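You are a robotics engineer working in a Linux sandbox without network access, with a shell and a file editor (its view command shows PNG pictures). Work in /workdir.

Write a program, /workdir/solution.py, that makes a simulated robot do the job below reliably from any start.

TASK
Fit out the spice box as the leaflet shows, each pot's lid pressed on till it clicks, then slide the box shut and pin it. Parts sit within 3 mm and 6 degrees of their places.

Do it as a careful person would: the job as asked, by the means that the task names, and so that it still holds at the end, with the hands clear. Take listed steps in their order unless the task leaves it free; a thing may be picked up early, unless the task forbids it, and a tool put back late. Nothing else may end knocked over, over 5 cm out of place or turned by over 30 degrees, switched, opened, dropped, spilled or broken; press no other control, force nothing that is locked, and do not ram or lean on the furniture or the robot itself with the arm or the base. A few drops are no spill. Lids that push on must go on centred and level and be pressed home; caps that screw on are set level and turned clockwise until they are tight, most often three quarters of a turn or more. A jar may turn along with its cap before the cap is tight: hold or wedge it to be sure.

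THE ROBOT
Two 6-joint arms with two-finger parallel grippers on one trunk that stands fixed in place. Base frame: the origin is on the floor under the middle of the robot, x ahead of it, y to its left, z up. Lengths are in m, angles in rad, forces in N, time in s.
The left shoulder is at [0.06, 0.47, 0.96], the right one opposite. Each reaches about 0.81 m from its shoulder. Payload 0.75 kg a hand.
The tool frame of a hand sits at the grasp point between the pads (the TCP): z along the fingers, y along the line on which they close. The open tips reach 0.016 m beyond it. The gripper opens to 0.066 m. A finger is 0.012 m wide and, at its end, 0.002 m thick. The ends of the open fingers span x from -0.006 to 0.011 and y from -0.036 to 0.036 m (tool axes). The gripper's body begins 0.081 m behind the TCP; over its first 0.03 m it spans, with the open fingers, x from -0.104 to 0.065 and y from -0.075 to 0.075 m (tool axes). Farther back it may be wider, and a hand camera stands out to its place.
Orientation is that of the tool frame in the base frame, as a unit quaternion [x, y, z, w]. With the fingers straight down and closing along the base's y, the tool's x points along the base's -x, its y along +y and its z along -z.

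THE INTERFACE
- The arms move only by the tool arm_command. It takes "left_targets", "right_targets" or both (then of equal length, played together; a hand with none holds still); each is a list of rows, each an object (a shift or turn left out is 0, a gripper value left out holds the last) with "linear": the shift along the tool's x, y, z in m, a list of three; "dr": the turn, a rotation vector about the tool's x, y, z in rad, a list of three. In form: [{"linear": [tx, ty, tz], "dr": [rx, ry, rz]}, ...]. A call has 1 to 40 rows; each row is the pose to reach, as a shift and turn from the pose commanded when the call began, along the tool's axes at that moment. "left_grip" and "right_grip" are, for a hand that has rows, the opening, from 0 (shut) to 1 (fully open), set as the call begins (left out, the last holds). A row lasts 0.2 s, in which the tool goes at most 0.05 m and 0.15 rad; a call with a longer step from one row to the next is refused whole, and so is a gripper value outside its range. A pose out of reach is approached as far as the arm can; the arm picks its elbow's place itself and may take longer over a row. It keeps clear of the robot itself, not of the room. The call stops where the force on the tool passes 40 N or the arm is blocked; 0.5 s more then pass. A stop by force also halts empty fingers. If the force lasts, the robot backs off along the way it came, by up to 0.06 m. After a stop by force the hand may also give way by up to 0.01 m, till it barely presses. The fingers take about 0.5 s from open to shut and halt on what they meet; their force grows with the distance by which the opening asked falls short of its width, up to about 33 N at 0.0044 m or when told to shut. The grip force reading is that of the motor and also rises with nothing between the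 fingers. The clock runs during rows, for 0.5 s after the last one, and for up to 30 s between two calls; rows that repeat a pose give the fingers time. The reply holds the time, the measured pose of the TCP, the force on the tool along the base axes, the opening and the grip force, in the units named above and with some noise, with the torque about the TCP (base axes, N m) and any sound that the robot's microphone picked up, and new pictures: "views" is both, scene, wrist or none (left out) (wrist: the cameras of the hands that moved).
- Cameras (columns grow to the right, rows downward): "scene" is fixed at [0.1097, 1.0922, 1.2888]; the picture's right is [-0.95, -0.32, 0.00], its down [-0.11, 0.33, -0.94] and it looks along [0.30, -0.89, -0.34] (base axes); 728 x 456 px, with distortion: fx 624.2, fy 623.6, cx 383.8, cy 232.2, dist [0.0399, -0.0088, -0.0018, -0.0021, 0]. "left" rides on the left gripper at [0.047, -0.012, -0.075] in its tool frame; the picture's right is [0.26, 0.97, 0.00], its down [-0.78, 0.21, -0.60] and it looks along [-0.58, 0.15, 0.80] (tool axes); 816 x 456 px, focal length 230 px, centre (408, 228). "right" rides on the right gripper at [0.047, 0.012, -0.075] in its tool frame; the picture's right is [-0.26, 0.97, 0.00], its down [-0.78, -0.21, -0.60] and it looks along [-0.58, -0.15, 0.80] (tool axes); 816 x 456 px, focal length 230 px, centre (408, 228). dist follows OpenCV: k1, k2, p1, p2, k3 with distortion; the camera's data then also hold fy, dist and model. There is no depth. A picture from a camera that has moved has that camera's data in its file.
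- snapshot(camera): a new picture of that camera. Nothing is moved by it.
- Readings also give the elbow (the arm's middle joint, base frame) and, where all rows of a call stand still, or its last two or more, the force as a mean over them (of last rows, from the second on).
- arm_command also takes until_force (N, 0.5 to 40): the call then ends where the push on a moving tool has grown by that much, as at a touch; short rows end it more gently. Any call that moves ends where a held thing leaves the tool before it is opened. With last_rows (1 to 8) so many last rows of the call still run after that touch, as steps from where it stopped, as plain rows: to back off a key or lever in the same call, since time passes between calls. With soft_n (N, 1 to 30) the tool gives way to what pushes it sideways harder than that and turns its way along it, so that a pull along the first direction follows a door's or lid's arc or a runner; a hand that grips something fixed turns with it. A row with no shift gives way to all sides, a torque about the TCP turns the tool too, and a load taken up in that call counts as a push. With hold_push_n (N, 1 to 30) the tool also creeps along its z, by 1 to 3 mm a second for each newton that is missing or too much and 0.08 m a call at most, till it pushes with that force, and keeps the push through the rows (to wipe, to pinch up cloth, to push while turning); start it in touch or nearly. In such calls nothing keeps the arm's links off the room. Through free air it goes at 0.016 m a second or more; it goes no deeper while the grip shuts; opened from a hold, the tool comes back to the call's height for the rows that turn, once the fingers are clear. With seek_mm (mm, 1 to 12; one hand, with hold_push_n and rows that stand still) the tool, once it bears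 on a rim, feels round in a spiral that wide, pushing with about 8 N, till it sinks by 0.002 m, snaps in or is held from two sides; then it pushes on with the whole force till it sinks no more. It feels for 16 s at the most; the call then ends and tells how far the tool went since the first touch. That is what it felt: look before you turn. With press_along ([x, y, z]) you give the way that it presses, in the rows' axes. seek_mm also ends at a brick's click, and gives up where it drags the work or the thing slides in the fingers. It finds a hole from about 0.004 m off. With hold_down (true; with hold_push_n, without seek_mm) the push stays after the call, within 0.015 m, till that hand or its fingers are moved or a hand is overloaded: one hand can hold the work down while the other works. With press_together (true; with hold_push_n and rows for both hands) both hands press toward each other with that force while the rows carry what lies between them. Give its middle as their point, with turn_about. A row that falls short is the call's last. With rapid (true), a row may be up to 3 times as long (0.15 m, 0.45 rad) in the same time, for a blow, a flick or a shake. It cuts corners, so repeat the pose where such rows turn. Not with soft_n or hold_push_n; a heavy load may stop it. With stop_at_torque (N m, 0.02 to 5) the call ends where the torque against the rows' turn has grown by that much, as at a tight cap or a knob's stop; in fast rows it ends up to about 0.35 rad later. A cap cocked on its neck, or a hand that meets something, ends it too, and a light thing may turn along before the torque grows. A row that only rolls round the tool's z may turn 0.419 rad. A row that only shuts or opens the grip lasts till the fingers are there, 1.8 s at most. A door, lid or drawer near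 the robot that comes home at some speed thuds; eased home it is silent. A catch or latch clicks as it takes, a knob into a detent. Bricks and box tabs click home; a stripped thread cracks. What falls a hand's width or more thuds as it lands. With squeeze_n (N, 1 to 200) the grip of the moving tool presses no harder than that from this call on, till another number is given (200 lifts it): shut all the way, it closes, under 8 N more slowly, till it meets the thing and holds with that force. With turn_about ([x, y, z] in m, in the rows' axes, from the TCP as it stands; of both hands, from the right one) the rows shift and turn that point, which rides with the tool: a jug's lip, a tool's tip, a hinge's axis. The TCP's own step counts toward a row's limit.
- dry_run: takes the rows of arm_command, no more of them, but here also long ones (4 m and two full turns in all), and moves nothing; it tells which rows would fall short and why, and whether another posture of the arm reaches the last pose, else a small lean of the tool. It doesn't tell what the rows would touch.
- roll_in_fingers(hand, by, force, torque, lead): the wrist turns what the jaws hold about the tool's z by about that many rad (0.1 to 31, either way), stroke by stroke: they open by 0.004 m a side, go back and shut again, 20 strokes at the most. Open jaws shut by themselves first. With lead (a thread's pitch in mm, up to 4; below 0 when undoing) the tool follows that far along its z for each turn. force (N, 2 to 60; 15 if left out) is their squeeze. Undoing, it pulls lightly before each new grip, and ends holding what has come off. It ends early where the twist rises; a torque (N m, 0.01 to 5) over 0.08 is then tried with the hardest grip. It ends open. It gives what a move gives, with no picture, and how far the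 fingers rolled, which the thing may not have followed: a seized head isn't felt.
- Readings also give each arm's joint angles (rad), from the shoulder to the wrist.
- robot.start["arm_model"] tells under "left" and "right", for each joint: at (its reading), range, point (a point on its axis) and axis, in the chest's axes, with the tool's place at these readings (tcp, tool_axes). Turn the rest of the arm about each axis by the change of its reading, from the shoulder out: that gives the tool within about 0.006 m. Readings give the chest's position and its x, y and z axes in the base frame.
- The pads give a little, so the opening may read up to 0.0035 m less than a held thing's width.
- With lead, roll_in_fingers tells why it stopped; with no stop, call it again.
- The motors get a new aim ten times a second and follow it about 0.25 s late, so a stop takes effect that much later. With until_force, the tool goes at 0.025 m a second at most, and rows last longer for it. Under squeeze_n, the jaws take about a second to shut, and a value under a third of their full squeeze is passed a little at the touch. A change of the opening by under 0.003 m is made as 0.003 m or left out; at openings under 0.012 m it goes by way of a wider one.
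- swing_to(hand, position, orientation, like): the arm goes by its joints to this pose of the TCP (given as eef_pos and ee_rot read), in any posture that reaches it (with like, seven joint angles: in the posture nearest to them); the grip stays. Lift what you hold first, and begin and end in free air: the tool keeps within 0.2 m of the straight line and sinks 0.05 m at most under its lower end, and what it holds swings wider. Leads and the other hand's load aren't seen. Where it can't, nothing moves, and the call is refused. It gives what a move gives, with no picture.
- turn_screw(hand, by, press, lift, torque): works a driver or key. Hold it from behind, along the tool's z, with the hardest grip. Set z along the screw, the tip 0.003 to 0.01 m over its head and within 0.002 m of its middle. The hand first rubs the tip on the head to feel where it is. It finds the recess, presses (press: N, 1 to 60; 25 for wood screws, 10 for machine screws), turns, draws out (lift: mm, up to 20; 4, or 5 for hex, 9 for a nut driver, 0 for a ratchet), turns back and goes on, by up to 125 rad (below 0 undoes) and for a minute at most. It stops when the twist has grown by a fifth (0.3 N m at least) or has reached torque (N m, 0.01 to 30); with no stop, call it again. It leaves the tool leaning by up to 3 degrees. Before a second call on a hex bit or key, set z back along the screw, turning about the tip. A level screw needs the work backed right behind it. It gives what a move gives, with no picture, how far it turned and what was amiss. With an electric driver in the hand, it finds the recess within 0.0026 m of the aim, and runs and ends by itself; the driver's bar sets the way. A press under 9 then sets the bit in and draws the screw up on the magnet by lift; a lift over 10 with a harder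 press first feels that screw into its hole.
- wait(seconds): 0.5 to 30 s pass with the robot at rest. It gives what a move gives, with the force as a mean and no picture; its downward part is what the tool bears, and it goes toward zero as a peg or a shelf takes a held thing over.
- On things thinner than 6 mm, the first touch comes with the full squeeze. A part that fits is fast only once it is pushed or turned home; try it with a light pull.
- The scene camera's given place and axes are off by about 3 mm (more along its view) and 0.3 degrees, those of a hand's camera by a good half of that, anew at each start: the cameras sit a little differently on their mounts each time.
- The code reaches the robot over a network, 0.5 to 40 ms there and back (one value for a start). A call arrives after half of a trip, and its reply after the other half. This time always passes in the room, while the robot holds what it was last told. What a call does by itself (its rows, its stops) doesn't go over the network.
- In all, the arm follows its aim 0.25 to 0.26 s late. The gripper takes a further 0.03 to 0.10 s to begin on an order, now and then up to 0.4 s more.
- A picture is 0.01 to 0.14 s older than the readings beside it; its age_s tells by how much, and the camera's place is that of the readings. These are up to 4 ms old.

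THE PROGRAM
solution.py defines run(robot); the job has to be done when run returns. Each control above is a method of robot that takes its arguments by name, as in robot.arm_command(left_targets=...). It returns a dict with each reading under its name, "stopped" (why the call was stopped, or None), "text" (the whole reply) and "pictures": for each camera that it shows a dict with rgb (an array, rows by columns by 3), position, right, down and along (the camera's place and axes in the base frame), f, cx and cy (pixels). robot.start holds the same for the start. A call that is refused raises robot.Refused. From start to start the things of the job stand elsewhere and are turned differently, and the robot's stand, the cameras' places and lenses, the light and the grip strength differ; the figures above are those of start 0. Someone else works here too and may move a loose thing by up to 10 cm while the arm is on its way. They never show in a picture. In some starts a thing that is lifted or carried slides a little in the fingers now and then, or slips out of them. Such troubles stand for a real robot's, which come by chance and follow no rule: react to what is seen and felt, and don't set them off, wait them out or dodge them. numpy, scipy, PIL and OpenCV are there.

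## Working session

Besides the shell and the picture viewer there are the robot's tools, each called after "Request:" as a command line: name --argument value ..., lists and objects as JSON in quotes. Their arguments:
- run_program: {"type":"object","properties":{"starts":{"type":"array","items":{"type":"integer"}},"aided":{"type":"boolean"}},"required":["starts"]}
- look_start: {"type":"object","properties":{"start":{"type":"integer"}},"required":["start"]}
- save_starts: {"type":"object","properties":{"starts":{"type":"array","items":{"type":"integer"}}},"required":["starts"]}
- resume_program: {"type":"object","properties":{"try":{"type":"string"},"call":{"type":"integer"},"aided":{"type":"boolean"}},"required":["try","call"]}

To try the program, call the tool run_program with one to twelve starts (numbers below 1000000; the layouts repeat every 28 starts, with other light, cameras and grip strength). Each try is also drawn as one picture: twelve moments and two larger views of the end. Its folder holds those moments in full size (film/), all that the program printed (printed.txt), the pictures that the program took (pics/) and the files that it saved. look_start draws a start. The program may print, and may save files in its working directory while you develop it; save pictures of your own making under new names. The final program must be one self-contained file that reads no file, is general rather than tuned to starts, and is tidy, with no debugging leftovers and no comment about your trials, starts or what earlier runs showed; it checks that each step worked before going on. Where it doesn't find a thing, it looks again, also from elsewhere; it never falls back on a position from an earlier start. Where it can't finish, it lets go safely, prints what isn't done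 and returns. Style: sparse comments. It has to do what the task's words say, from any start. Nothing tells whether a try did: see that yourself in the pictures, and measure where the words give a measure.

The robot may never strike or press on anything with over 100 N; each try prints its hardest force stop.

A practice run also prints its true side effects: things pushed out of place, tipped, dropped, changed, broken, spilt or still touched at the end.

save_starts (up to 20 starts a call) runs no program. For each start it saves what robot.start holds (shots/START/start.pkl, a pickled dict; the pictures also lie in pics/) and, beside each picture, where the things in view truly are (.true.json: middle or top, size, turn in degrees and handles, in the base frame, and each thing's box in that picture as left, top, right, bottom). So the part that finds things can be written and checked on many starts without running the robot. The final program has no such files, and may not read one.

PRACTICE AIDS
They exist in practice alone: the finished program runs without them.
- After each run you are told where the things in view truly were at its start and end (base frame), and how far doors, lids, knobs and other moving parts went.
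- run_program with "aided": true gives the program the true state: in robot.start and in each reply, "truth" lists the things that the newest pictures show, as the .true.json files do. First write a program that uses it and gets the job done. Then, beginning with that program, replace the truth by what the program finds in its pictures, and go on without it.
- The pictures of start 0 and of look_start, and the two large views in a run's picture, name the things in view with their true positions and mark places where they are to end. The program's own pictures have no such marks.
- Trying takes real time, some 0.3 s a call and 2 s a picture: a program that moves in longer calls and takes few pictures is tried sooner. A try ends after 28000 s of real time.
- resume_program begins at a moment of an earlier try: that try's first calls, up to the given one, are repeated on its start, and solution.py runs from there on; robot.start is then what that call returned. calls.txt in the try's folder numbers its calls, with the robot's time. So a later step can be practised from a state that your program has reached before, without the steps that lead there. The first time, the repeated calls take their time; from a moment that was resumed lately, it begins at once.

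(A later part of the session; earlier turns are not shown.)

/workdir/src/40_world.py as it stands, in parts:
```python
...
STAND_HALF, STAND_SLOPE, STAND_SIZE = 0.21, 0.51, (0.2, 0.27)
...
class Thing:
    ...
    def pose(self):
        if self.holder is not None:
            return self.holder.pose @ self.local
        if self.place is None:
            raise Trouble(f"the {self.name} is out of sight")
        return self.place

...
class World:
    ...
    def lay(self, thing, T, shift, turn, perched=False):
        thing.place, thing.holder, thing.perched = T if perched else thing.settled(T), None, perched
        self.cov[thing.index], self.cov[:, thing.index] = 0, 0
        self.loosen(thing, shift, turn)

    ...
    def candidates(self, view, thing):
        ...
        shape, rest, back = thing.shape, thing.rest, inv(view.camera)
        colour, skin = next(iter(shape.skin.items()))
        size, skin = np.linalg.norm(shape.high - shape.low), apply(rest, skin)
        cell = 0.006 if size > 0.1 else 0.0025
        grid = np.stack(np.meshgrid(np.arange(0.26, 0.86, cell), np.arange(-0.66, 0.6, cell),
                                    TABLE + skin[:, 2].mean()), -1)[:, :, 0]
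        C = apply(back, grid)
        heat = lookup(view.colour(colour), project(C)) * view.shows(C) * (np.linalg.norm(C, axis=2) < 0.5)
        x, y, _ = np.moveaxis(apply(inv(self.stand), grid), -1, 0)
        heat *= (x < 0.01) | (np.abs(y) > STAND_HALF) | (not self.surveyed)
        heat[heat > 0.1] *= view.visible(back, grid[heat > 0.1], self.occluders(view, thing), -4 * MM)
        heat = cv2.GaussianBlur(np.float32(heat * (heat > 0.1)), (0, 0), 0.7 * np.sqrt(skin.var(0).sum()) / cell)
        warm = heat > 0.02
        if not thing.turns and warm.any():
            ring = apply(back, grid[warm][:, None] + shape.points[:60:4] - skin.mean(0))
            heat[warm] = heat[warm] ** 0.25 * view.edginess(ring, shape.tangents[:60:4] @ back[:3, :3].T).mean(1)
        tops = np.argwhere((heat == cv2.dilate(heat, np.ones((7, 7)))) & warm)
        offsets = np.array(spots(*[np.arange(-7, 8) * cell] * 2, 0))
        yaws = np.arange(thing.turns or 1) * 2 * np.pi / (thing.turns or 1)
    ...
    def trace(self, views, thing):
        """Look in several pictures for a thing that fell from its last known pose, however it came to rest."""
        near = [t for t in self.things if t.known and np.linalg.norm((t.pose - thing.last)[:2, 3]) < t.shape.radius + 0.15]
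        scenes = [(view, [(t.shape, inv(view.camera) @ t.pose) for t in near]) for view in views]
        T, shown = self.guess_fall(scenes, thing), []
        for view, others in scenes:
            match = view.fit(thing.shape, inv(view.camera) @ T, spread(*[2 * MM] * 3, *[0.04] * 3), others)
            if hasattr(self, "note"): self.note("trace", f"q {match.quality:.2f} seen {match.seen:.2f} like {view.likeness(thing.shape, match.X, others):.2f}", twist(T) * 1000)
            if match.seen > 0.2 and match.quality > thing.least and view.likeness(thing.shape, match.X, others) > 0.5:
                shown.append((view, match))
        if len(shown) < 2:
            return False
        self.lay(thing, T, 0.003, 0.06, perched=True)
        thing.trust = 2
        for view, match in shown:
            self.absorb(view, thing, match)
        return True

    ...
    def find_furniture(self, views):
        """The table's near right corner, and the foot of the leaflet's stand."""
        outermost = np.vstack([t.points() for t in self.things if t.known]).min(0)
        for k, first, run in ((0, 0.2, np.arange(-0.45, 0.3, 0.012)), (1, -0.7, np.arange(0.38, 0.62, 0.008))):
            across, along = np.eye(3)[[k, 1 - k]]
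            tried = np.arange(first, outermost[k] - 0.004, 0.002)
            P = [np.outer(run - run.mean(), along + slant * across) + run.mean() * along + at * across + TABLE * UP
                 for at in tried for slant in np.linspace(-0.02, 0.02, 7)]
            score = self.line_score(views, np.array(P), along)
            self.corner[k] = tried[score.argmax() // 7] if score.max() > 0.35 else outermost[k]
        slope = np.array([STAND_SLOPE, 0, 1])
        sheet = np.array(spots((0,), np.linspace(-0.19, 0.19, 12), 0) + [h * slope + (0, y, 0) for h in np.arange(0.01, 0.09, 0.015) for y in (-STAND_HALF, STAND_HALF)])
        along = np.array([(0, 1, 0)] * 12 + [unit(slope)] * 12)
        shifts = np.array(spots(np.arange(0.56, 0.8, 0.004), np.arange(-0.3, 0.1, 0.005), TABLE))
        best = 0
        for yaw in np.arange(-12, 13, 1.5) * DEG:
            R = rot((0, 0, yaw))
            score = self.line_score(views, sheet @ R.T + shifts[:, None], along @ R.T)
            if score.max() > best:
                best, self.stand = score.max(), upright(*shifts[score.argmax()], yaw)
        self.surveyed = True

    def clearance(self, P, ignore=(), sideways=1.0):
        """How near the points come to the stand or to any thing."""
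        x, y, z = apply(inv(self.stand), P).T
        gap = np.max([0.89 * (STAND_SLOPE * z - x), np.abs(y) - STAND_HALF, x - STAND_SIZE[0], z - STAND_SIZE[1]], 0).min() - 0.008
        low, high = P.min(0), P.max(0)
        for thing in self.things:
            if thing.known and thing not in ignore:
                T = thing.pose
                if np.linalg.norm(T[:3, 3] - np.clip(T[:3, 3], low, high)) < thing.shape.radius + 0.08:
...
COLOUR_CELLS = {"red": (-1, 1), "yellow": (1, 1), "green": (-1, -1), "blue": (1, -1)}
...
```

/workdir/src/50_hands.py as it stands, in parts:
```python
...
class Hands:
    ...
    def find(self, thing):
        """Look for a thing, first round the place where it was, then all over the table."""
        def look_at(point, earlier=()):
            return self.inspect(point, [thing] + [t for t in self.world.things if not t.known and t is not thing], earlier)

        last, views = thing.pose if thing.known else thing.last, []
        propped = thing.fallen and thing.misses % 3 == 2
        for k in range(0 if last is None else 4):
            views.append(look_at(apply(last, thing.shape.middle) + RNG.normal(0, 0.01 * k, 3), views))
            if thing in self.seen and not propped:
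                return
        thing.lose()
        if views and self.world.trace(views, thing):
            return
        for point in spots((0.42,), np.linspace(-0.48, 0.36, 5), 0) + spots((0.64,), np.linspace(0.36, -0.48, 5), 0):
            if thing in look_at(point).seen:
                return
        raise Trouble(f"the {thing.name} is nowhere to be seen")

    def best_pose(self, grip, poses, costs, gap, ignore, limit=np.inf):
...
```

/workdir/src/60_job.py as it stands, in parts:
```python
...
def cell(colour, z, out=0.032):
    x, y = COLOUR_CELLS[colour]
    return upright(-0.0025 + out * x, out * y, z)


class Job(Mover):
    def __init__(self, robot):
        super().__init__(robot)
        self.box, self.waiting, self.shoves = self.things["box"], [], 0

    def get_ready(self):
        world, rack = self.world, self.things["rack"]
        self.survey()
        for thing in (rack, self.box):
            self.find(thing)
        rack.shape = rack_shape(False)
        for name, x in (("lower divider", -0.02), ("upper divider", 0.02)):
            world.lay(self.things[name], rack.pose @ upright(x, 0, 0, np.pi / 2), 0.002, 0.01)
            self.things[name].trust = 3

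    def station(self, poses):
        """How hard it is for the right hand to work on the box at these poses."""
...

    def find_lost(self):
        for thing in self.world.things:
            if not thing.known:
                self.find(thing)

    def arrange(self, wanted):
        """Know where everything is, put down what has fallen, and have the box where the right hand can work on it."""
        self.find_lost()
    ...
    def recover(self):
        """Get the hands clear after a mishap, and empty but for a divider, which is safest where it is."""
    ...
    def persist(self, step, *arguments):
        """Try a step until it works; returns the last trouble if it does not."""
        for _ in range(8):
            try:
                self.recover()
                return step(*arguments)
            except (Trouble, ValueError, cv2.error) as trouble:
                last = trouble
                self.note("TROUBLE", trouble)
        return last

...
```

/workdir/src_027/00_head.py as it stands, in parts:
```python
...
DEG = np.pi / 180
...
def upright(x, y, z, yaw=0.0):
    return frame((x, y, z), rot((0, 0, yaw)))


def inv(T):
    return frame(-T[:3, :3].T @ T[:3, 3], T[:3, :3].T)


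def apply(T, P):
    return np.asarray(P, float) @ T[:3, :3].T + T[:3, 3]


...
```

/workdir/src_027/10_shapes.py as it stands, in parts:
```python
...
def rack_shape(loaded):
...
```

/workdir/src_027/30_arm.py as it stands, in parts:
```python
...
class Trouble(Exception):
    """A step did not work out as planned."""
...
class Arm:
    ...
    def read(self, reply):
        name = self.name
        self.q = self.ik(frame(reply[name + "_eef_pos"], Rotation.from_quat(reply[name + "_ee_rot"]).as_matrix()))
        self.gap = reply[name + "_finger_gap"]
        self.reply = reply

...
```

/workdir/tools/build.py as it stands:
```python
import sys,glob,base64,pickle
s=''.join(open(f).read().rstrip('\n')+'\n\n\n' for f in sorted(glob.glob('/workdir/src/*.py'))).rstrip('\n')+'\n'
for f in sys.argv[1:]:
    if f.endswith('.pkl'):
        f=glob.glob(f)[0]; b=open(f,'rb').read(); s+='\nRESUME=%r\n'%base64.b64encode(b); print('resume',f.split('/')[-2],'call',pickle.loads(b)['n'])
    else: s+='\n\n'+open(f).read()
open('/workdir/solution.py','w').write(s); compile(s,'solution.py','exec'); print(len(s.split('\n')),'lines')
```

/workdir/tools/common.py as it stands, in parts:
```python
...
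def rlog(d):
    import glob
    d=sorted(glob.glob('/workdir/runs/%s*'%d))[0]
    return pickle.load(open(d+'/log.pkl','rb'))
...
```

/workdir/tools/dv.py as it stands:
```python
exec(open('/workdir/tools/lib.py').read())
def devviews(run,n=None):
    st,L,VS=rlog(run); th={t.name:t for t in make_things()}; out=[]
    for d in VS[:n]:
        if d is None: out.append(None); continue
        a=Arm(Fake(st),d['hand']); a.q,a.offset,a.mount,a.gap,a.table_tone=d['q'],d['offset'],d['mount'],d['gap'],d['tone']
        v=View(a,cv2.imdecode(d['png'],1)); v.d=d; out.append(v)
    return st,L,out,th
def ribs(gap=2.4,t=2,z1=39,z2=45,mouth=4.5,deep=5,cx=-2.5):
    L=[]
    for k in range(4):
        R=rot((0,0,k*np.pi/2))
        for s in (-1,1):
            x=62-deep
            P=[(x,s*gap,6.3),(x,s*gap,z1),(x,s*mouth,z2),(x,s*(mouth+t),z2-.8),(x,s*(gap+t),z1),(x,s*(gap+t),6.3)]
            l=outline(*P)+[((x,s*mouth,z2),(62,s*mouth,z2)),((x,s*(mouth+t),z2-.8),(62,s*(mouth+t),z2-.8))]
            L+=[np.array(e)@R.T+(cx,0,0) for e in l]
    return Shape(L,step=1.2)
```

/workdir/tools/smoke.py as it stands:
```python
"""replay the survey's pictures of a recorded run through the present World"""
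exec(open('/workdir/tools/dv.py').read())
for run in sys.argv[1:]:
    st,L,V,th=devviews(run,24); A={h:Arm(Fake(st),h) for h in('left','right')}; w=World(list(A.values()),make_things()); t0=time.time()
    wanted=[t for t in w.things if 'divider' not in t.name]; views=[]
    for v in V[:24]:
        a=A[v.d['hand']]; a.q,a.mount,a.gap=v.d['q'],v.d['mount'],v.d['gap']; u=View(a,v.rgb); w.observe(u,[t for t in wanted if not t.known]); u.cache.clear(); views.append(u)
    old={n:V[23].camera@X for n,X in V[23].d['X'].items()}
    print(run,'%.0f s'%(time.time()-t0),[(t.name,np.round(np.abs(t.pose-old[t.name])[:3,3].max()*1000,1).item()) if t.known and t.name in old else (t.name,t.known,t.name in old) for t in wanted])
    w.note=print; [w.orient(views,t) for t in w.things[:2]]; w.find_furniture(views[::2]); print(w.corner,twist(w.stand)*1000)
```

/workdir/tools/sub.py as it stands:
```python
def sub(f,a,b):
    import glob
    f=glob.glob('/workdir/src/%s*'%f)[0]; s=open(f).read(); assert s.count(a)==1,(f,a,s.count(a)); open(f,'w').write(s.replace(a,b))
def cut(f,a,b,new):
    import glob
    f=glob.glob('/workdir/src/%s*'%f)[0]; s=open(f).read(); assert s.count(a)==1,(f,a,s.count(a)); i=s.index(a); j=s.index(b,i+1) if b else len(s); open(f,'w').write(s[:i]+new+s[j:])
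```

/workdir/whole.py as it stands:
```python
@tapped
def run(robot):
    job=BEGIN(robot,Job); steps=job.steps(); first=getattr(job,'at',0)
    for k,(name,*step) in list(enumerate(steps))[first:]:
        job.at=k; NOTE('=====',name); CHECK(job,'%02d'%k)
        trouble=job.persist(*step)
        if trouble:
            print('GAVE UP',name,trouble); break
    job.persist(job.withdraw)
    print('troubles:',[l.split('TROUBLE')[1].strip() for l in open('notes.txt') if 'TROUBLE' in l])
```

View /workdir/v/a.png

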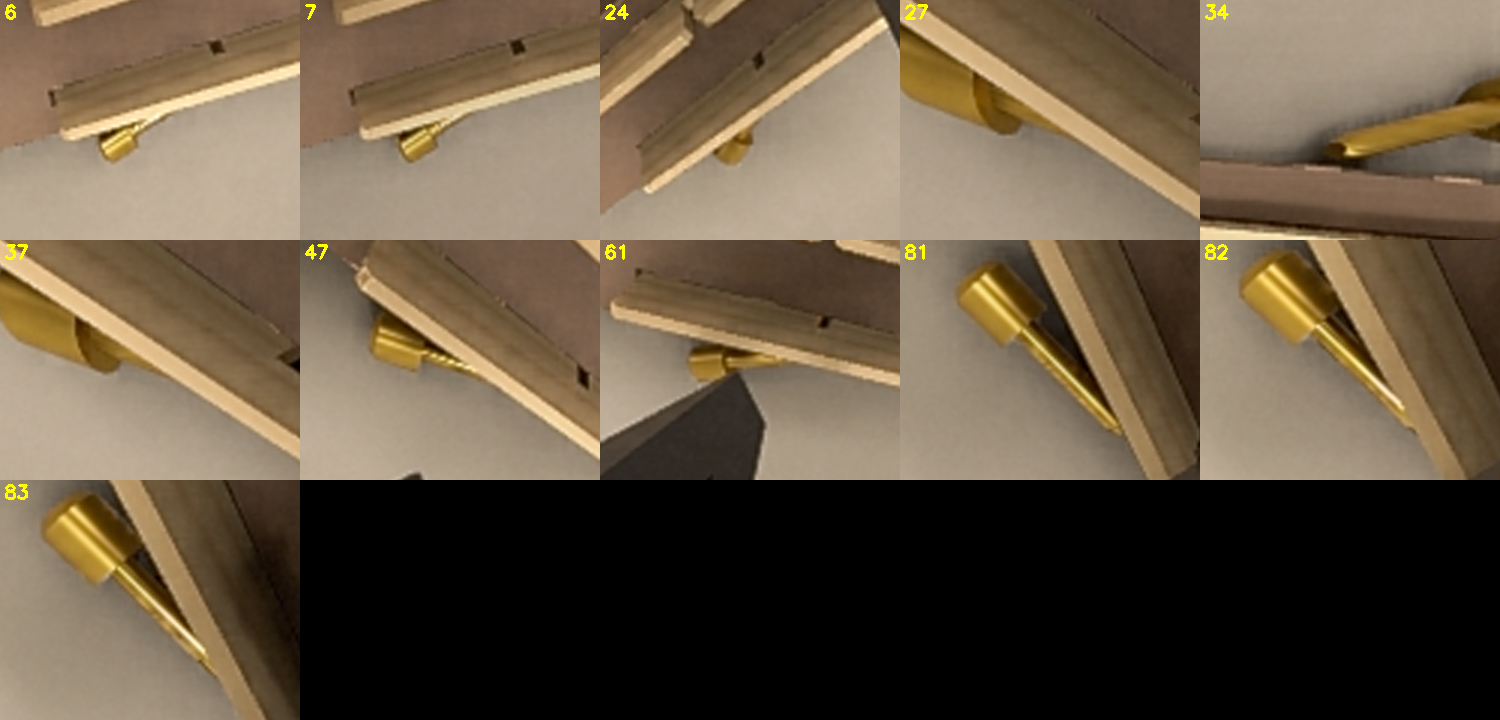

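```bash
cd /workdir; export OMP_NUM_THREADS=1 OPENBLAS_NUM_THREADS=1; python3 - <<'E'
exec(open('/workdir/tools/sub.py').read())
sub('40','''        x, y, _ = np.moveaxis(apply(inv(self.stand), grid), -1, 0)
        heat *= (x < 0.01) | (np.abs(y) > STAND_HALF) | (not self.surveyed)
''','''        heat *= ~self.at_stand(grid)
''')
sub('40','''        self.surveyed = True
''','''        self.surveyed = True
        for thing in self.things:
            if thing.known and self.at_stand(thing.pose[:3, 3]):
                thing.place = thing.last = None

    def at_stand(self, P):
        """Which points lie within the stand: what seems to lie there is only printed on the leaflet."""
        x, y, _ = np.moveaxis(apply(inv(self.stand), P), -1, 0)
        return (x > 0.02) & (np.abs(y) < STAND_HALF) & self.surveyed
''')
sub('40','''        if len(shown) < 2:
''','''        if len(shown) < 2 or self.at_stand(T[:3, 3]):
''')
sub('50','''        """Look for a thing, first round the place where it was, then all over the table."""''',
'''        """Look for a thing, first round the place where it was, then all over the table; it stays unknown if that fails."""''')
sub('50','''        if views and self.world.trace(views, thing):
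            return
''','''        if thing.home is not None and self.world.trace(views, thing):
            return
''')
sub('50','''        raise Trouble(f"the {thing.name} is nowhere to be seen")
''','')
sub('60','''    def find_lost(self):
        for thing in self.world.things:
            if not thing.known:
                self.find(thing)
''','''    def find_lost(self):
        """Look for what is missing, once for each attempt at a step: it may be hidden behind something."""
        for thing in self.world.things:
            if not thing.known and thing not in self.sought:
                self.find(thing)
                self.sought += [thing] * (not thing.known)
''')
sub('60','''        self.box, self.waiting, self.shoves = self.things["box"], [], 0
''','''        self.box, self.waiting, self.sought, self.shoves = self.things["box"], [], [], 0
''')
sub('60','''            try:
                self.recover()
''','''            try:
                self.sought = []
                self.recover()
''')
E
grep -n "self.find(" src/*; cat tools/lids.py; python3 tools/lids.py 028
```

```text
src/50_hands.py:224:                    self.find(thing)
src/60_job.py:35:            self.find(thing)
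src/60_job.py:60:                self.find(thing)
src/60_job.py:79:                self.find(self.box)
src/60_job.py:90:                self.find(thing)
src/60_job.py:115:                self.find(box)
src/60_job.py:261:            self.find(lid)
import re,sys,glob
for f in sorted(sum((glob.glob('/workdir/runs/%s*/notes.txt'%a) for a in sys.argv[1:]),[])):
    out=[]
    for sec in open(f).read().split('===== ')[1:]:
        if not sec.startswith('press on'): continue
        s=''
        for l in sec.split('\n'):
            n=re.findall(r'-?\d+\.\d*',l.split('] ',1)[-1].split('[',1)[-1])
            if '] push' in l: s+=' %s:%.0f'%(l.split()[3],-float(n[2]))
            elif '>>' in l: s+=' *' if 'click' in l or 'snap' in l else ' ?'
            elif 'TROUBLE' in l: s+=' T'
            elif 'stuck' in l: s+=' S'
            elif '] rel' in l and float(n[2])<6: s+=' (%.0f)'%float(n[2])
        out.append(s)
    if out: print(f.split('/')[-2][-3:],' |'.join(out))
152  (4) 8:0 * 14:-2 (-0) (0) | (-1047) (2) (2) * 8:-2 (0) (0) (0) (0) | (-1047) (4) 8:-0 * 14:-2 (0) (0) (0) | (-1047) (4) * 8:-0 (0) (0) (0)
153  (-524) (2) * 8:-1 (0) (0) | (1) * 8:-0 (0) (1) (1) | (-1047) (3) * 8:-0 (0) (0) | (-1047) (1) * 8:-0 (0) (-0)
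154  (-1047) (2) * 8:0 (0) (1) (0) | (0) (3) * 8:1 (1) (-1) (-1) (-1) | (-1047) (2) (2) * 8:-1 (-1) (1) (1) (1) | (-1047) (1) (2) 8:-0 * 14:-1 (-1) (-0) (-0)
155  (-1047) (-1047) (1) * 8:0 (0) (1) | (-1047) (2) * 8:-1 (-1) (-0) | (-524) (2) * 8:-0 (-0) (-0) | (-1047) (3) * 8:-0 (-0) (-0)
156  (-524) (1) * 8:-0 (0) | (-1047) (2) * 8:-0 (0) (0) (-0) | (-524) (3) 8:0 * 14:-2 (0) (0) (0) | (-1047) (1) * 8:-0 (-0) (0)
157  (-1047) (2) 8:1 * 14:-0 (-0) (1) | (-1047) (3) * 8:1 (1) (1) | (-1047) (2) * 8:0 (0) (1) | (-1047) (2) 8:1 * 14:-0 (0) (0)
158  (-1047) (4) 8:2 14:1 20:1 26:0 30:-0 (1) T (1) * 8:-0 (-0) (0) | (-524) (2) * 8:0 (1) (0) | (-1047) (1) * 8:-0 (0) (1) (1) | (2) 8:1 * 14:-1 (0) (1)
159  (-1047) (2) * 8:-0 (0) (0) | (-1047) (2) * 8:0 (0) (1) (0) | (-1047) (2) * 8:0 (1) (1) | (-1047) (-4) 8:-5 * 14:-6 (-4) (-4) (-4) (-4)
160  (-524) (3) * 8:-0 (-0) | (-1047) (2) 8:0 * 14:-1 (-0) (0) | (-1047) (2) (2) 8:1 * 14:-2 (0) (0) | (-1047) (2) * 8:-0 (0) (0)
161  (-1047) (6) (1) 8:0 * 14:-1 (-0) (-0) | (-1047) (2) 8:0 * 14:-1 (0) | (-1047) (2) * 8:-1 (-0) (0) | (-1047) (3) * 8:-0 (0) (0)
162  (-524) (3) * 8:1 (1) | (2) * 8:0 (1) (1) | (-2094) (1) * 8:0 (0) (0) | (-1047) (5) (5) 8:5 14:5 20:4 26:4 30:4 (5) T S S S S S (0) 8:-0 * 14:-1 (-1) (-1)
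163  (0) (1) * 8:-0 (0) (0) | (1) * 8:0 (0) (0) (-0) | (-1047) (2) * 8:-1 (-0) (-0) | (-1047) (1) 8:0 * 14:-2 (-0) (-0)
```

```bash
cd /workdir; export OMP_NUM_THREADS=1 OPENBLAS_NUM_THREADS=1; python3 - <<'E'
exec(open('/workdir/tools/sub.py').read())
sub('60','''        rack.shape = rack_shape(False)
        for name, x in (("lower divider", -0.02), ("upper divider", 0.02)):
            world.lay(self.things[name], rack.pose @ upright(x, 0, 0, np.pi / 2), 0.002, 0.01)
            self.things[name].trust = 3
''','''        for name, x in (("lower divider", -0.02), ("upper divider", 0.02)):
            world.lay(self.things[name], rack.pose @ upright(x, 0, 0, np.pi / 2), 0.002, 0.01)
            self.things[name].trust = 3
        rack.shape = rack_shape(False)
''')
E
python3 tools/smoke.py 028_start152; python3 tools/sim.py -m 0 1 2>&1 | tail -5; python3 tools/build.py tools/dev.py whole.py; rm -rf runs/02[35]_*
```

```text
028_start152 19 s [('box', 0.1), ('rack', 0.1), ('sliding lid', 0.1), ('red pot', 0.1), ('yellow pot', 0.1), ('green pot', 0.2), ('blue pot', 0.1), ('red pot lid', 0.1), ('yellow pot lid', 0.2), ('green pot lid', 0.1), ('blue pot lid', 0.1), ('pin', False, False)]
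orient box 7 [88.99 70.33 71.16 68.26]
orient rack 7 [86.08 67.81]
[ 0.35 -0.62] [736. -75. 740.   0.   0.   0.]
0 ok 10s {'calls': 307, 'looks': 167, 'takes': 24, 'moved': 2} box moves 1 troubles 0 box [434.0, -294.0, 90]
1 ok 8s {'calls': 278, 'looks': 153, 'takes': 20, 'moved': 1} box moves 1 troubles 0 box [506.0, -168.0, -120]
2106 lines
```

Request:
run_program --starts '[164,165,166,167,168,169,170,171,172,173,174,180]'

```text
start 164: the program ran to its end; ended at 1291 s after 728 calls; force stops 0; side effects: none; picture: runs/029_start164/film.png
truly, at the start (base frame, m): spice box middle [0.464, 0.007, 0.774], turned -2.0 degrees; slotted divider middle [0.535, -0.2, 0.765], turned -90.0 degrees; slotted divider middle [0.575, -0.2, 0.765], turned -90.0 degrees; red spice pot middle [0.335, -0.019, 0.756], turned 61.0 degrees; yellow spice pot middle [0.548, 0.452, 0.756], turned -15.0 degrees; green spice pot middle [0.42, 0.348, 0.756], turned -180.0 degrees; blue spice pot middle [0.592, 0.086, 0.756], turned -15.0 degrees; sliding lid middle [0.413, -0.333, 0.749], turned -20.0 degrees; locking pin middle [0.445, -0.138, 0.747], turned -114.0 degrees; red pot lid middle [0.353, 0.2, 0.751], turned -20.0 degrees; yellow pot lid middle [0.458, 0.162, 0.751], turned -138.0 degrees; green pot lid middle [0.66, 0.336, 0.751], turned -173.0 degrees; blue pot lid middle [0.474, 0.275, 0.751], turned 4.0 degrees
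truly, at the end (base frame, m): spice box middle [0.375, -0.302, 0.774], turned 93.0 degrees; sliding lid middle [0.374, -0.299, 0.806], turned 93.0 degrees; locking pin middle [0.371, -0.235, 0.807], turned 59.0 degrees; blue pot lid middle [0.405, -0.271, 0.783], turned -25.0 degrees
troubles: ['the blue pot lid is not in its place']

start 165: the program ran to its end; ended at 1147 s after 704 calls; force stops 0; side effects: none; picture: runs/029_start165/film.png
truly, at the start (base frame, m): spice box middle [0.517, -0.145, 0.774], turned -128.0 degrees; slotted divider middle [0.535, -0.35, 0.765], turned -90.0 degrees; slotted divider middle [0.575, -0.35, 0.765], turned -90.0 degrees; red spice pot middle [0.368, 0.043, 0.756], turned 97.0 degrees; yellow spice pot middle [0.363, 0.162, 0.756], turned 44.0 degrees; green spice pot middle [0.405, 0.277, 0.756], turned -117.0 degrees; blue spice pot middle [0.35, -0.071, 0.756], turned 6.0 degrees; sliding lid middle [0.432, -0.343, 0.749], turned -85.0 degrees; locking pin middle [0.497, -0.55, 0.747], turned 25.0 degrees; red pot lid middle [0.445, 0.014, 0.751], turned 67.0 degrees; yellow pot lid middle [0.574, 0.111, 0.751], turned -175.0 degrees; green pot lid middle [0.585, 0.301, 0.751], turned 90.0 degrees; blue pot lid middle [0.663, 0.195, 0.751], turned 133.0 degrees
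truly, at the end (base frame, m): spice box middle [0.487, -0.142, 0.774], turned -120.0 degrees; sliding lid middle [0.486, -0.144, 0.806], turned -120.0 degrees; locking pin middle [0.454, -0.199, 0.806], turned 62.0 degrees; yellow pot lid middle [0.5, -0.183, 0.783], turned 87.0 degrees; blue pot lid middle [0.445, -0.151, 0.783], turned 42.0 degrees
troubles: []

start 166: the program ran to its end; ended at 1114 s after 668 calls; force stops 0; side effects: none; picture: runs/029_start166/film.png
truly, at the start (base frame, m): spice box middle [0.566, -0.133, 0.774], turned 114.0 degrees; slotted divider middle [0.585, -0.35, 0.765], turned -90.0 degrees; slotted divider middle [0.625, -0.35, 0.765], turned -90.0 degrees; red spice pot middle [0.524, 0.055, 0.756], turned 102.0 degrees; yellow spice pot middle [0.549, 0.21, 0.756], turned 172.0 degrees; green spice pot middle [0.419, -0.214, 0.756], turned 142.0 degrees; blue spice pot middle [0.401, -0.131, 0.756], turned 0.0 degrees; sliding lid middle [0.442, -0.425, 0.749], turned 79.0 degrees; locking pin middle [0.729, -0.418, 0.747], turned -46.0 degrees; red pot lid middle [0.42, 0.11, 0.751], turned 100.0 degrees; yellow pot lid middle [0.455, 0.222, 0.751], turned 105.0 degrees; green pot lid middle [0.615, 0.073, 0.751], turned 49.0 degrees; blue pot lid middle [0.599, 0.291, 0.751], turned -160.0 degrees
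truly, at the end (base frame, m): spice box middle [0.446, -0.38, 0.774], turned 91.0 degrees; sliding lid middle [0.445, -0.377, 0.806], turned 91.0 degrees; locking pin middle [0.444, -0.313, 0.807], turned 60.0 degrees; blue pot lid middle [0.477, -0.349, 0.783], turned 171.0 degrees
troubles: []

start 167: the program ran to its end; ended at 1306 s after 752 calls; force stops 0; side effects: none; picture: runs/029_start167/film.png
truly, at the start (base frame, m): spice box middle [0.439, -0.044, 0.774], turned -168.0 degrees; slotted divider middle [0.585, -0.3, 0.765], turned -90.0 degrees; slotted divider middle [0.625, -0.3, 0.765], turned -90.0 degrees; red spice pot middle [0.657, -0.144, 0.756], turned 101.0 degrees; yellow spice pot middle [0.49, 0.166, 0.756], turned 123.0 degrees; green spice pot middle [0.628, -0.063, 0.756], turned 152.0 degrees; blue spice pot middle [0.401, 0.086, 0.756], turned 19.0 degrees; sliding lid middle [0.461, -0.382, 0.749], turned 4.0 degrees; locking pin middle [0.51, -0.177, 0.747], turned -5.0 degrees; red pot lid middle [0.436, 0.372, 0.751], turned -180.0 degrees; yellow pot lid middle [0.579, 0.055, 0.751], turned 160.0 degrees; green pot lid middle [0.717, 0.222, 0.751], turned 20.0 degrees; blue pot lid middle [0.647, 0.344, 0.751], turned -132.0 degrees
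truly, at the end (base frame, m): spice box middle [0.416, -0.343, 0.774], turned 90.0 degrees; sliding lid middle [0.416, -0.341, 0.806], turned 90.0 degrees; locking pin middle [0.417, -0.276, 0.807], turned 61.0 degrees; blue pot lid middle [0.45, -0.314, 0.783], turned 151.0 degrees
troubles: []

start 168: the program ran to its end; ended at 1237 s after 705 calls; force stops 0; side effects: none; picture: runs/029_start168/film.png
truly, at the start (base frame, m): spice box middle [0.467, -0.235, 0.774], turned 3.0 degrees; slotted divider middle [0.585, -0.35, 0.765], turned -90.0 degrees; slotted divider middle [0.625, -0.35, 0.765], turned -90.0 degrees; red spice pot middle [0.462, -0.081, 0.756], turned 21.0 degrees; yellow spice pot middle [0.508, 0.197, 0.756], turned -118.0 degrees; green spice pot middle [0.701, 0.268, 0.756], turned 33.0 degrees; blue spice pot middle [0.574, -0.082, 0.756], turned -138.0 degrees; sliding lid middle [0.459, -0.459, 0.749], turned -163.0 degrees; locking pin middle [0.647, -0.118, 0.747], turned 153.0 degrees; red pot lid middle [0.393, 0.209, 0.751], turned -176.0 degrees; yellow pot lid middle [0.555, 0.111, 0.751], turned 56.0 degrees; green pot lid middle [0.437, 0.112, 0.751], turned 103.0 degrees; blue pot lid middle [0.456, 0.022, 0.751], turned -163.0 degrees
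truly, at the end (base frame, m): spice box middle [0.452, -0.346, 0.774], turned 91.0 degrees; sliding lid middle [0.452, -0.344, 0.806], turned 91.0 degrees; locking pin middle [0.451, -0.28, 0.807], turned 64.0 degrees; green pot lid middle [0.485, -0.381, 0.783], turned 89.0 degrees; blue pot lid middle [0.484, -0.316, 0.783], turned 92.0 degrees
troubles: []

start 169: the program ran to its end; ended at 1156 s after 649 calls; force stops 0; side effects: none; picture: runs/029_start169/film.png
truly, at the start (base frame, m): spice box middle [0.523, -0.093, 0.774], turned -85.0 degrees; slotted divider middle [0.585, -0.35, 0.765], turned -90.0 degrees; slotted divider middle [0.625, -0.35, 0.765], turned -90.0 degrees; red spice pot middle [0.427, 0.037, 0.756], turned -171.0 degrees; yellow spice pot middle [0.581, 0.284, 0.756], turned -166.0 degrees; green spice pot middle [0.486, 0.159, 0.756], turned 117.0 degrees; blue spice pot middle [0.397, -0.052, 0.756], turned -159.0 degrees; sliding lid middle [0.45, -0.335, 0.749], turned 168.0 degrees; locking pin middle [0.535, -0.497, 0.747], turned 152.0 degrees; red pot lid middle [0.451, 0.295, 0.751], turned 88.0 degrees; yellow pot lid middle [0.569, 0.049, 0.751], turned -138.0 degrees; green pot lid middle [0.673, 0.142, 0.751], turned -99.0 degrees; blue pot lid middle [0.592, 0.154, 0.751], turned -175.0 degrees
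truly, at the end (base frame, m): spice box middle [0.506, -0.161, 0.774], turned -121.0 degrees; sliding lid middle [0.504, -0.164, 0.806], turned -121.0 degrees; locking pin middle [0.471, -0.219, 0.807], turned 60.0 degrees; yellow pot lid middle [0.518, -0.204, 0.783], turned 178.0 degrees; blue pot lid middle [0.463, -0.171, 0.783], turned 77.0 degrees
troubles: []

start 170: the program ran to its end; ended at 1210 s after 664 calls; force stops 0; side effects: none; picture: runs/029_start170/film.png
truly, at the start (base frame, m): spice box middle [0.458, -0.243, 0.774], turned -88.0 degrees; slotted divider middle [0.585, -0.3, 0.765], turned -90.0 degrees; slotted divider middle [0.625, -0.3, 0.765], turned -90.0 degrees; red spice pot middle [0.447, -0.059, 0.756], turned 107.0 degrees; yellow spice pot middle [0.481, 0.109, 0.756], turned -74.0 degrees; green spice pot middle [0.537, 0.002, 0.756], turned 176.0 degrees; blue spice pot middle [0.4, 0.053, 0.756], turned 136.0 degrees; sliding lid middle [0.481, -0.443, 0.749], turned 84.0 degrees; locking pin middle [0.619, -0.178, 0.747], turned 140.0 degrees; red pot lid middle [0.57, 0.222, 0.751], turned 155.0 degrees; yellow pot lid middle [0.429, 0.264, 0.751], turned -41.0 degrees; green pot lid middle [0.699, 0.259, 0.751], turned -56.0 degrees; blue pot lid middle [0.553, 0.309, 0.751], turned 88.0 degrees
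truly, at the end (base frame, m): spice box middle [0.433, -0.31, 0.774], turned 91.0 degrees; sliding lid middle [0.433, -0.308, 0.806], turned 91.0 degrees; locking pin middle [0.433, -0.244, 0.807], turned 123.0 degrees; blue pot lid middle [0.466, -0.279, 0.783], turned 88.0 degrees
troubles: []

start 171: the program ran to its end; ended at 1280 s after 727 calls; force stops 0; side effects: none; picture: runs/029_start171/film.png
truly, at the start (base frame, m): spice box middle [0.415, -0.101, 0.774], turned 56.0 degrees; slotted divider middle [0.535, -0.3, 0.765], turned -90.0 degrees; slotted divider middle [0.575, -0.3, 0.765], turned -90.0 degrees; red spice pot middle [0.577, -0.025, 0.756], turned -128.0 degrees; yellow spice pot middle [0.395, 0.281, 0.756], turned -143.0 degrees; green spice pot middle [0.35, 0.071, 0.756], turned 94.0 degrees; blue spice pot middle [0.587, -0.116, 0.756], turned -3.0 degrees; sliding lid middle [0.394, -0.378, 0.749], turned -11.0 degrees; locking pin middle [0.622, -0.185, 0.747], turned 84.0 degrees; red pot lid middle [0.466, 0.057, 0.751], turned 98.0 degrees; yellow pot lid middle [0.605, 0.08, 0.751], turned 120.0 degrees; green pot lid middle [0.363, 0.367, 0.751], turned -49.0 degrees; blue pot lid middle [0.467, 0.161, 0.751], turned 99.0 degrees; leaflet middle [0.774, -0.109, 0.873], turned -92.0 degrees
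truly, at the end (base frame, m): spice box middle [0.377, -0.204, 0.774], turned 93.0 degrees; sliding lid middle [0.377, -0.201, 0.806], turned 93.0 degrees; locking pin middle [0.373, -0.137, 0.807], turned 43.0 degrees; blue pot lid middle [0.408, -0.173, 0.783], turned 104.0 degrees
troubles: ['the red pot lid is not in its place']

start 172: the program ran to its end; ended at 1218 s after 707 calls; force stops 0; side effects: none; picture: runs/029_start172/film.png
truly, at the start (base frame, m): spice box middle [0.408, -0.114, 0.774], turned -89.0 degrees; slotted divider middle [0.535, -0.35, 0.765], turned -90.0 degrees; slotted divider middle [0.575, -0.35, 0.765], turned -90.0 degrees; red spice pot middle [0.398, -0.313, 0.756], turned 172.0 degrees; yellow spice pot middle [0.528, 0.051, 0.756], turned -149.0 degrees; green spice pot middle [0.563, -0.038, 0.756], turned 162.0 degrees; blue spice pot middle [0.367, 0.041, 0.756], turned 110.0 degrees; sliding lid middle [0.43, -0.47, 0.749], turned 97.0 degrees; locking pin middle [0.506, -0.251, 0.747], turned 107.0 degrees; red pot lid middle [0.39, 0.305, 0.751], turned -164.0 degrees; yellow pot lid middle [0.555, 0.223, 0.751], turned 4.0 degrees; green pot lid middle [0.471, 0.185, 0.751], turned -59.0 degrees; blue pot lid middle [0.365, 0.165, 0.751], turned -162.0 degrees; leaflet middle [0.757, -0.059, 0.873], turned -89.0 degrees
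truly, at the end (base frame, m): spice box middle [0.382, -0.152, 0.774], turned -90.0 degrees; sliding lid middle [0.382, -0.155, 0.806], turned -90.0 degrees; locking pin middle [0.382, -0.219, 0.807], turned 132.0 degrees; blue pot lid middle [0.349, -0.182, 0.783], turned 17.0 degrees
troubles: []

start 173: the program ran to its end; ended at 1105 s after 640 calls; force stops 0; side effects: none; picture: runs/029_start173/film.png
truly, at the start (base frame, m): spice box middle [0.532, -0.164, 0.774], turned 162.0 degrees; slotted divider middle [0.535, -0.35, 0.765], turned -90.0 degrees; slotted divider middle [0.575, -0.35, 0.765], turned -90.0 degrees; red spice pot middle [0.35, 0.205, 0.756], turned -107.0 degrees; yellow spice pot middle [0.429, 0.079, 0.756], turned 12.0 degrees; green spice pot middle [0.565, 0.178, 0.756], turned 101.0 degrees; blue spice pot middle [0.356, -0.001, 0.756], turned 108.0 degrees; sliding lid middle [0.4, -0.44, 0.749], turned 97.0 degrees; locking pin middle [0.502, -0.554, 0.747], turned 83.0 degrees; red pot lid middle [0.439, 0.292, 0.751], turned -153.0 degrees; yellow pot lid middle [0.559, 0.017, 0.751], turned 114.0 degrees; green pot lid middle [0.369, -0.115, 0.751], turned 114.0 degrees; blue pot lid middle [0.48, 0.16, 0.751], turned 8.0 degrees
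truly, at the end (base frame, m): spice box middle [0.46, -0.21, 0.774], turned -135.0 degrees; slotted divider middle [0.462, -0.209, 0.765], turned 135.0 degrees; sliding lid middle [0.459, -0.212, 0.806], turned -135.0 degrees; locking pin middle [0.414, -0.258, 0.807], turned -150.0 degrees; red pot lid middle [0.507, -0.207, 0.783], turned 88.0 degrees; blue pot lid middle [0.417, -0.209, 0.783], turned -49.0 degrees
troubles: []

start 174: the program ran to its end; ended at 1195 s after 673 calls; force stops 0; side effects: none; picture: runs/029_start174/film.png
truly, at the start (base frame, m): spice box middle [0.482, -0.167, 0.774], turned 52.0 degrees; slotted divider middle [0.585, -0.35, 0.765], turned -90.0 degrees; slotted divider middle [0.625, -0.35, 0.765], turned -90.0 degrees; red spice pot middle [0.54, -0.005, 0.756], turned -87.0 degrees; yellow spice pot middle [0.447, 0.114, 0.756], turned -81.0 degrees; green spice pot middle [0.418, 0.328, 0.756], turned -109.0 degrees; blue spice pot middle [0.458, 0.23, 0.756], turned 151.0 degrees; sliding lid middle [0.451, -0.38, 0.749], turned 94.0 degrees; locking pin middle [0.634, -0.52, 0.747], turned -117.0 degrees; red pot lid middle [0.506, 0.324, 0.751], turned -15.0 degrees; yellow pot lid middle [0.612, 0.1, 0.751], turned 173.0 degrees; green pot lid middle [0.634, -0.041, 0.751], turned 132.0 degrees; blue pot lid middle [0.647, 0.223, 0.751], turned -29.0 degrees
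truly, at the end (base frame, m): spice box middle [0.449, -0.271, 0.774], turned 106.0 degrees; sliding lid middle [0.448, -0.268, 0.806], turned 106.0 degrees; locking pin middle [0.43, -0.207, 0.807], turned 89.0 degrees; blue pot lid middle [0.472, -0.234, 0.783], turned -48.0 degrees
troubles: ['the right arm was stopped: stopped in row 14 (right hand): the held thing left the tool; the commanded pose is now the measured one']

start 180: the program ran to its end; ended at 1204 s after 691 calls; force stops 0; side effects: none; picture: runs/029_start180/film.png
truly, at the start (base frame, m): spice box middle [0.463, -0.236, 0.774], turned 105.0 degrees; slotted divider middle [0.585, -0.35, 0.765], turned -90.0 degrees; slotted divider middle [0.625, -0.35, 0.765], turned -90.0 degrees; red spice pot middle [0.61, -0.133, 0.756], turned -130.0 degrees; yellow spice pot middle [0.452, 0.096, 0.756], turned -169.0 degrees; green spice pot middle [0.632, 0.191, 0.756], turned 106.0 degrees; blue spice pot middle [0.555, 0.011, 0.756], turned -46.0 degrees; sliding lid middle [0.463, -0.445, 0.749], turned -119.0 degrees; locking pin middle [0.652, -0.376, 0.747], turned 20.0 degrees; red pot lid middle [0.411, -0.084, 0.751], turned -8.0 degrees; yellow pot lid middle [0.518, 0.247, 0.751], turned -91.0 degrees; green pot lid middle [0.464, 0.325, 0.751], turned 129.0 degrees; blue pot lid middle [0.381, 0.175, 0.751], turned 33.0 degrees
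truly, at the end (base frame, m): spice box middle [0.446, -0.255, 0.774], turned 106.0 degrees; sliding lid middle [0.445, -0.252, 0.806], turned 106.0 degrees; locking pin middle [0.427, -0.191, 0.807], turned 74.0 degrees; blue pot lid middle [0.468, -0.217, 0.783], turned -101.0 degrees
troubles: ['the pin could not be taken']
```

```bash
cd /workdir; ls runs/029_start164; tail -3 runs/029_start164/calls.txt | cut -c1-300; for s in 164 171; do echo == $s; grep -B14 -A16 TROUBLE runs/029_start$s/notes.txt | sed -E 's/ +/ /g; s/\[ /[/g' | cut -c1-120 | grep -v "feel\|track" | tail -32; done; for s in 174 180; do echo == $s; grep -B12 -A5 TROUBLE runs/029_start$s/notes.txt | sed -E 's/ +/ /g; s/\[ /[/g' | cut -c1-140 | tail -20; done
```

```text
calls.txt
ck_00.pkl
ck_01.pkl
ck_02.pkl
ck_03.pkl
ck_04.pkl
ck_05.pkl
ck_06.pkl
ck_07.pkl
ck_08.pkl
ck_09.pkl
ck_10.pkl
ck_11.pkl
ck_12.pkl
film
film.png
log.pkl
notes.txt
pics
printed.txt
solution.py
726 1286.7 s arm_command
727 1287.4 s arm_command
728 1290.9 s arm_command
== 164
[584 v164] rel [-4.2 2.5 3.9 8.1 11.6 0. ] True [381.8 -300.4 1569.6]
[589 v165] rel [-0.3 -0.3 3.6 -0.4 0.3 0.3] True [381.7 -300.2 1569.1]
[592 v166] locate blue pot lid q 0.55 seen 0.93 like 0.50 [2.7 -2. 0.1 -2.1 -1.5 0. ]
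[592 v166] confirm blue pot lid True [-2.9 -1.7 0.1]
[594 v167] locate blue pot lid q 0.64 seen 1.00 like 0.50 [2.7 -3. 0.1 -0.5 3.8 0. ]
[594 v167] confirm blue pot lid True [-3.5 -1.8 0.1]
[596 v168] locate blue pot lid q 0.67 seen 1.00 like 0.50 [3.2 -1.8 -0. 0.5 0.4 0. ]
[596 v168] confirm blue pot lid True [-2.5 -2.6 -0. ]
[598 v169] locate blue pot lid q 0.67 seen 0.91 like 0.50 [2.2 -2.7 0.1 -1.7 -0.7 0. ]
[598 v169] confirm blue pot lid True [-3.2 -1.4 0.1]
[598 v169] TROUBLE the blue pot lid is not in its place
[600 v170] locate blue pot lid q 0.65 seen 1.00 like 0.50 [-2.4 -1.7 0.2 -1.8 -3.7 -0. ]
[602 v171] locate blue pot lid q 0.62 seen 0.95 like 0.50 [-0.3 -0.1 0.2 1.8 -0.8 0. ]
[602 v171] take blue pot lid True [-0.2 -0. 0.2 1.8 -0.8 0.3]
[605 v172] locate blue pot lid q 0.58 seen 0.82 like 0.50 [-0.1 0. 0.3 0.4 2.5 0. ]
[605 v172] take blue pot lid True [-0.2 0. 0.6 2.2 1.7 0.7]
[610 v172] err [-0.3 -0.4 -2.1 1.2 2.9 -5.7]
[611 v172] gap 12.4 [-0.2 -0.6 -2.4 1.1 3. 0.3]
[615 v173] rel [0.1 0.3 1.8 -5.7 4.4 -7.5] True [381.9 -300.5 1572. ]
[618 v174] locate blue pot lid q 0.70 seen 0.90 like 0.50 [0.4 -0.2 0.2 -1.1 1.4 0. ]
[618 v174] confirm blue pot lid True [0. -0.5 0.2]
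[618 v174] ===== slide the box shut
[618 v174] CHECK 11
[619 v174] fetch sliding lid (np.float64(0.07), 0.0)
[621 v175] take sliding lid True [-0.1 -0. 0. 0. 0. -0.1]
[627 v176] take sliding lid True [-0.1 -0. 0. 0. 0. -0.4]
== 171
[357 v108] rel [-0.8 -1.2 0.7 -11.9 7.7 1.1] True [375.9 -204.1 1580.7]
[363 v109] rel [-1.3 -1.2 0.8 -8. 1.5 3.6] True [375.9 -204.2 1580.7]
[369 v110] rel [-0.5 -3. 1.4 -3.2 3.9 -5.1] True [375.9 -204.2 1581.3]
[372 v111] locate red pot lid q 0.63 seen 0.88 like 0.50 [-0.2 -0. 0.4 4.7 -1.9 0. ]
[372 v111] confirm red pot lid True [-3.1 0.7 0.4]
[374 v112] locate red pot lid q 0.81 seen 0.65 like 0.50 [-1.1 -2.9 0. 0.6 3.4 0. ]
[374 v112] confirm red pot lid True [-2.9 1.1 0. ]
[376 v113] locate red pot lid q 0.85 seen 0.53 like 0.50 [-0.6 -2.6 -0.1 0.2 -0.2 -0. ]
[376 v113] confirm red pot lid True [-2.6 0.6 -0.1]
[378 v114] locate red pot lid q 0.66 seen 1.00 like 0.50 [-0.6 -3.4 0. -1.3 -0.2 -0. ]
[378 v114] confirm red pot lid True [-3.4 0.6 0. ]
[378 v114] TROUBLE the red pot lid is not in its place
[380 v115] locate red pot lid q 0.84 seen 0.70 like 0.50 [-3. 0.3 -0. -1.1 -0.3 0. ]
[382 v116] locate red pot lid q 0.80 seen 0.81 like 0.44 [-0.3 0.6 0.4 -8. -5.7 0. ]
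[382 v116] take red pot lid True [-0.3 0.7 0.4 -8. -5.7 -0.4]
[388 v117] locate red pot lid q 0.66 seen 0.65 like 0.37 [-0.5 0. 0.8 -0.5 -4.5 0. ]
[388 v117] take red pot lid True [-0.8 0.8 1.2 -8.5 -10.2 -0.7]
[389 v117] err [0.6 -0.6 0.9 3.2 -3.3 1.6]
[390 v117] gap 12.5 [0.3 -0.4 1.2 4.6 -1.9 -1.2]
[396 v118] rel [0.7 1.4 1.4 7.5 -0.9 4.2] True [375.5 -204.6 1580.1]
[402 v119] rel [1. -0.5 0.3 -8.9 -11.9 5.2] True [375.4 -204.6 1580.4]
[408 v120] rel [-1.6 1.4 1.7 26.6 10.1 1. ] True [375.4 -204.6 1580.6]
[411 v121] locate red pot lid q 0.70 seen 0.86 like 0.50 [0.5 -0.1 0.2 -8.9 -6.2 0. ]
[411 v121] confirm red pot lid True [-1.2 1.3 0.2]
[411 v121] ===== press on the yellow lid
== 174
[465 v137] locate yellow pot lid q 0.80 seen 0.91 like 0.50 [0. -0.1 -0.2 1.7 1.6 0. ]
[465 v137] confirm yellow pot lid True [0.7 0.3 -0.2]
[465 v137] ===== press on the green lid
[465 v137] CHECK 09
[466 v137] fetch green pot lid None
[466 v137] relocate green pot lid present 14.42 ('right', np.float64(1.96), 0.75, array([442. , -144. , -523.6]), 'total 0.35')
[468 v138] take green pot lid True [0.1 0.1 0. 0. 0. 0. ]
[471 v139] take green pot lid True [0.1 0.2 0. 0. 0. 0. ]
[472 v139] err [0.3 0.4 -0.2 4.6 -5.5 -0.4]
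[473 v139] gap 12.2 [-0.2 -0. -0.7 -0.9 -2.4 -0.2]
[475 v140] feel green pot lid q 0.90 0.90 seen 0.68 gap 12.2 [-0.6 -0.1 1. 0.9 -5.4 -0.7]
[476 v140] >> stopped in row 14 (right hand): the held thing left the tool; the commanded pose is now the measured one ['stopped in row 14 (
[476 v140] TROUBLE the right arm was stopped: stopped in row 14 (right hand): the held thing left the tool; the commanded pose is now the me
[480 v141] fetch green pot lid (np.float64(1.34), 0.15)
[482 v142] track green pot lid q 0.65 seen 0.99 like 0.81 False
[482 v142] take green pot lid True [0.3 0.2 0. 0. 0. 0. ]
[488 v143] take green pot lid True [0.6 0.3 0. 0. 0. 0. ]
[493 v143] err [0.5 0.7 1.2 5.8 -0.6 1. ]
== 180
[602 v168] rel [-0.9 0. 1.1 -1.6 7.5 3.2] True [446.1 -251.1 1837.5]
[608 v169] feel sliding lid q 0.76 0.76 seen 0.48 gap 13.5 [1. 0. -1. 30.6 -6.5 -2.5]
[608 v169] rel [-1.4 0.5 1.2 -3. 5.5 1.6] True [446. -251. 1835.7]
[612 v170] feel sliding lid q 0.76 0.76 seen 0.47 gap 13.5 [1. 0. -1.1 34.9 -15.8 -0.3]
[612 v170] rel [-0.8 0.1 1.3 -3.1 -2.4 -5. ] True [446.1 -250.9 1834.8]
[618 v171] shove [0.9 -2.2 0.5 1.9 -0.8 -3. ]
[619 v171] shove [2.8 -5.6 0.4 -0.9 3.6 -8.5]
[622 v172] locate sliding lid q 0.84 seen 0.58 like 0.50 [0. -0.3 0.3 2.7 -6.7 0.6]
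[622 v172] confirm sliding lid True [0. -0.3 0.3]
[622 v172] ===== pin it
[622 v172] CHECK 12
[623 v172] fetch pin None
[625 v173] TROUBLE the pin could not be taken
[625 v173] fetch pin None
[625 v173] relocate pin present inf ('right', np.float64(3.63), 1.5, array([468., -466., -1309.]), 'total 1.59')
[627 v174] track pin q 0.77 seen 1.00 like 0.91 [0.6 -2.7 -0.5 -46.5 -0.2 -0.2]
[627 v174] take pin True [0. -2.6 -0.6 -45.4 -0. 0. ]
[632 v175] take pin True [0. -2.6 -0.7 -45.4 -0. 0. ]
```

```bash
cd /workdir; export OMP_NUM_THREADS=1 OPENBLAS_NUM_THREADS=1; cat > /tmp/c3.py <<'E'
exec(open('/workdir/tools/dv.py').read())
import re
for run in sorted(glob.glob('/workdir/runs/027_*')):
    st,L,VS=rlog(run.split('/')[-1]); last={}
    for d in VS:
        if not d or not d['truth']: continue
        T=d['truth']; box=[t for t in T if t['name']=='spice box']
        if not box: continue
        B=upright(*box[0]['centre'][:2],0,box[0]['yaw']*DEG)
        for t in T:
            c=t['name'].split()[0]
            if c in COLOUR_CELLS and 'lid' in t['name'] and abs(t['centre'][2]-.783)<.002:
                last.setdefault(c,[]).append((apply(inv(B),t['centre'])-cell(c,0)[:3,3])[:2]*1000)
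    print(run[-8:],*['%s %s'%(c[0],np.round(v[-1],1)) for c,v in last.items()])
v=[]
for f in glob.glob('/workdir/runs/02[89]_*/notes.txt'):
    for sec in open(f).read().split('===== ')[1:]:
        if sec.startswith('press on'):
            l=[l for l in sec.split('\n') if 'confirm' in l][-1]; n=re.findall(r'-?\d+\.\d*',l.split('True')[1]); v.append(np.hypot(float(n[0]),float(n[1])))
print(np.sort(v).round(1))
print(T[0])
E
python3 /tmp/c3.py
```

```text
7_start0 r [1.5 0. ] y [-0.5  1. ] g [ 1.5 -1. ] b [0.5 0. ]
7_start1 r [-1.2  0.2] y [-0.2  0.8] g [-1.7  0.9] b [ 0.4 -0.2]
_start10 r [ 0.9 -0.5] y [ 1.8 -0. ] g [0.7 1.1] b [-0.5 -1.3]
7_start2 r [0.6 0.2] y [ 0.6 -0. ] g [-0.7 -0.8] b [ 0.4 -0.1]
7_start3 r [-0.6 -0.8] y [-0.3 -0.5] g [ 1.  -0.4] b [0.5 1.2]
7_start4
7_start5 r [-0.3  1.1] y [-2.1  0.1] g [-0.7  0.8] b [0.4 1.1]
7_start6 r [ 0.9 -0.5] y [ 0.2 -1. ] g [ 1.4 -0.1] b [1.2 1.3]
7_start7 r [ 0.6 -0.8] y [ 0.6 -1. ] g [0.4 0.2] b [0.4 0.9]
7_start9 r [ 0.6 -0.8] y [ 1.6 -1.1] g [-0.7 -0.8] b [ 0.4 -0.1]
[0.1 0.1 0.2 0.2 0.2 0.2 0.2 0.2 0.2 0.3 0.3 0.3 0.3 0.3 0.3 0.4 0.4 0.4 0.4 0.4 0.4 0.4 0.4 0.4 0.4 0.4 0.4 0.5 0.5 0.5 0.5 0.5 0.5 0.5 0.5 0.5 0.5 0.5 0.5 0.5 0.5 0.5
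 0.5 0.5 0.6 0.6 0.6 0.6 0.6 0.6 0.7 0.7 0.7 0.7 0.7 0.7 0.7 0.7 0.7 0.7 0.8 0.8 0.8 0.8 0.8 0.8 0.8 0.9 0.9 0.9 0.9 0.9 0.9 0.9 0.9 1.  1.  1.1 1.1 1.1 1.2 1.2 1.2 1.2
 1.2 1.4 1.4 1.4 1.4 1.7 1.8 1.8 1.8 2.  2.2 2.4]
{'name': 'spice box', 'centre': [0.43, -0.273, 0.774], 'size': [0.147, 0.142, 0.069], 'yaw': 92.0, 'tilt': 0, 'foot_top_z': [0.74, 0.809]}
```

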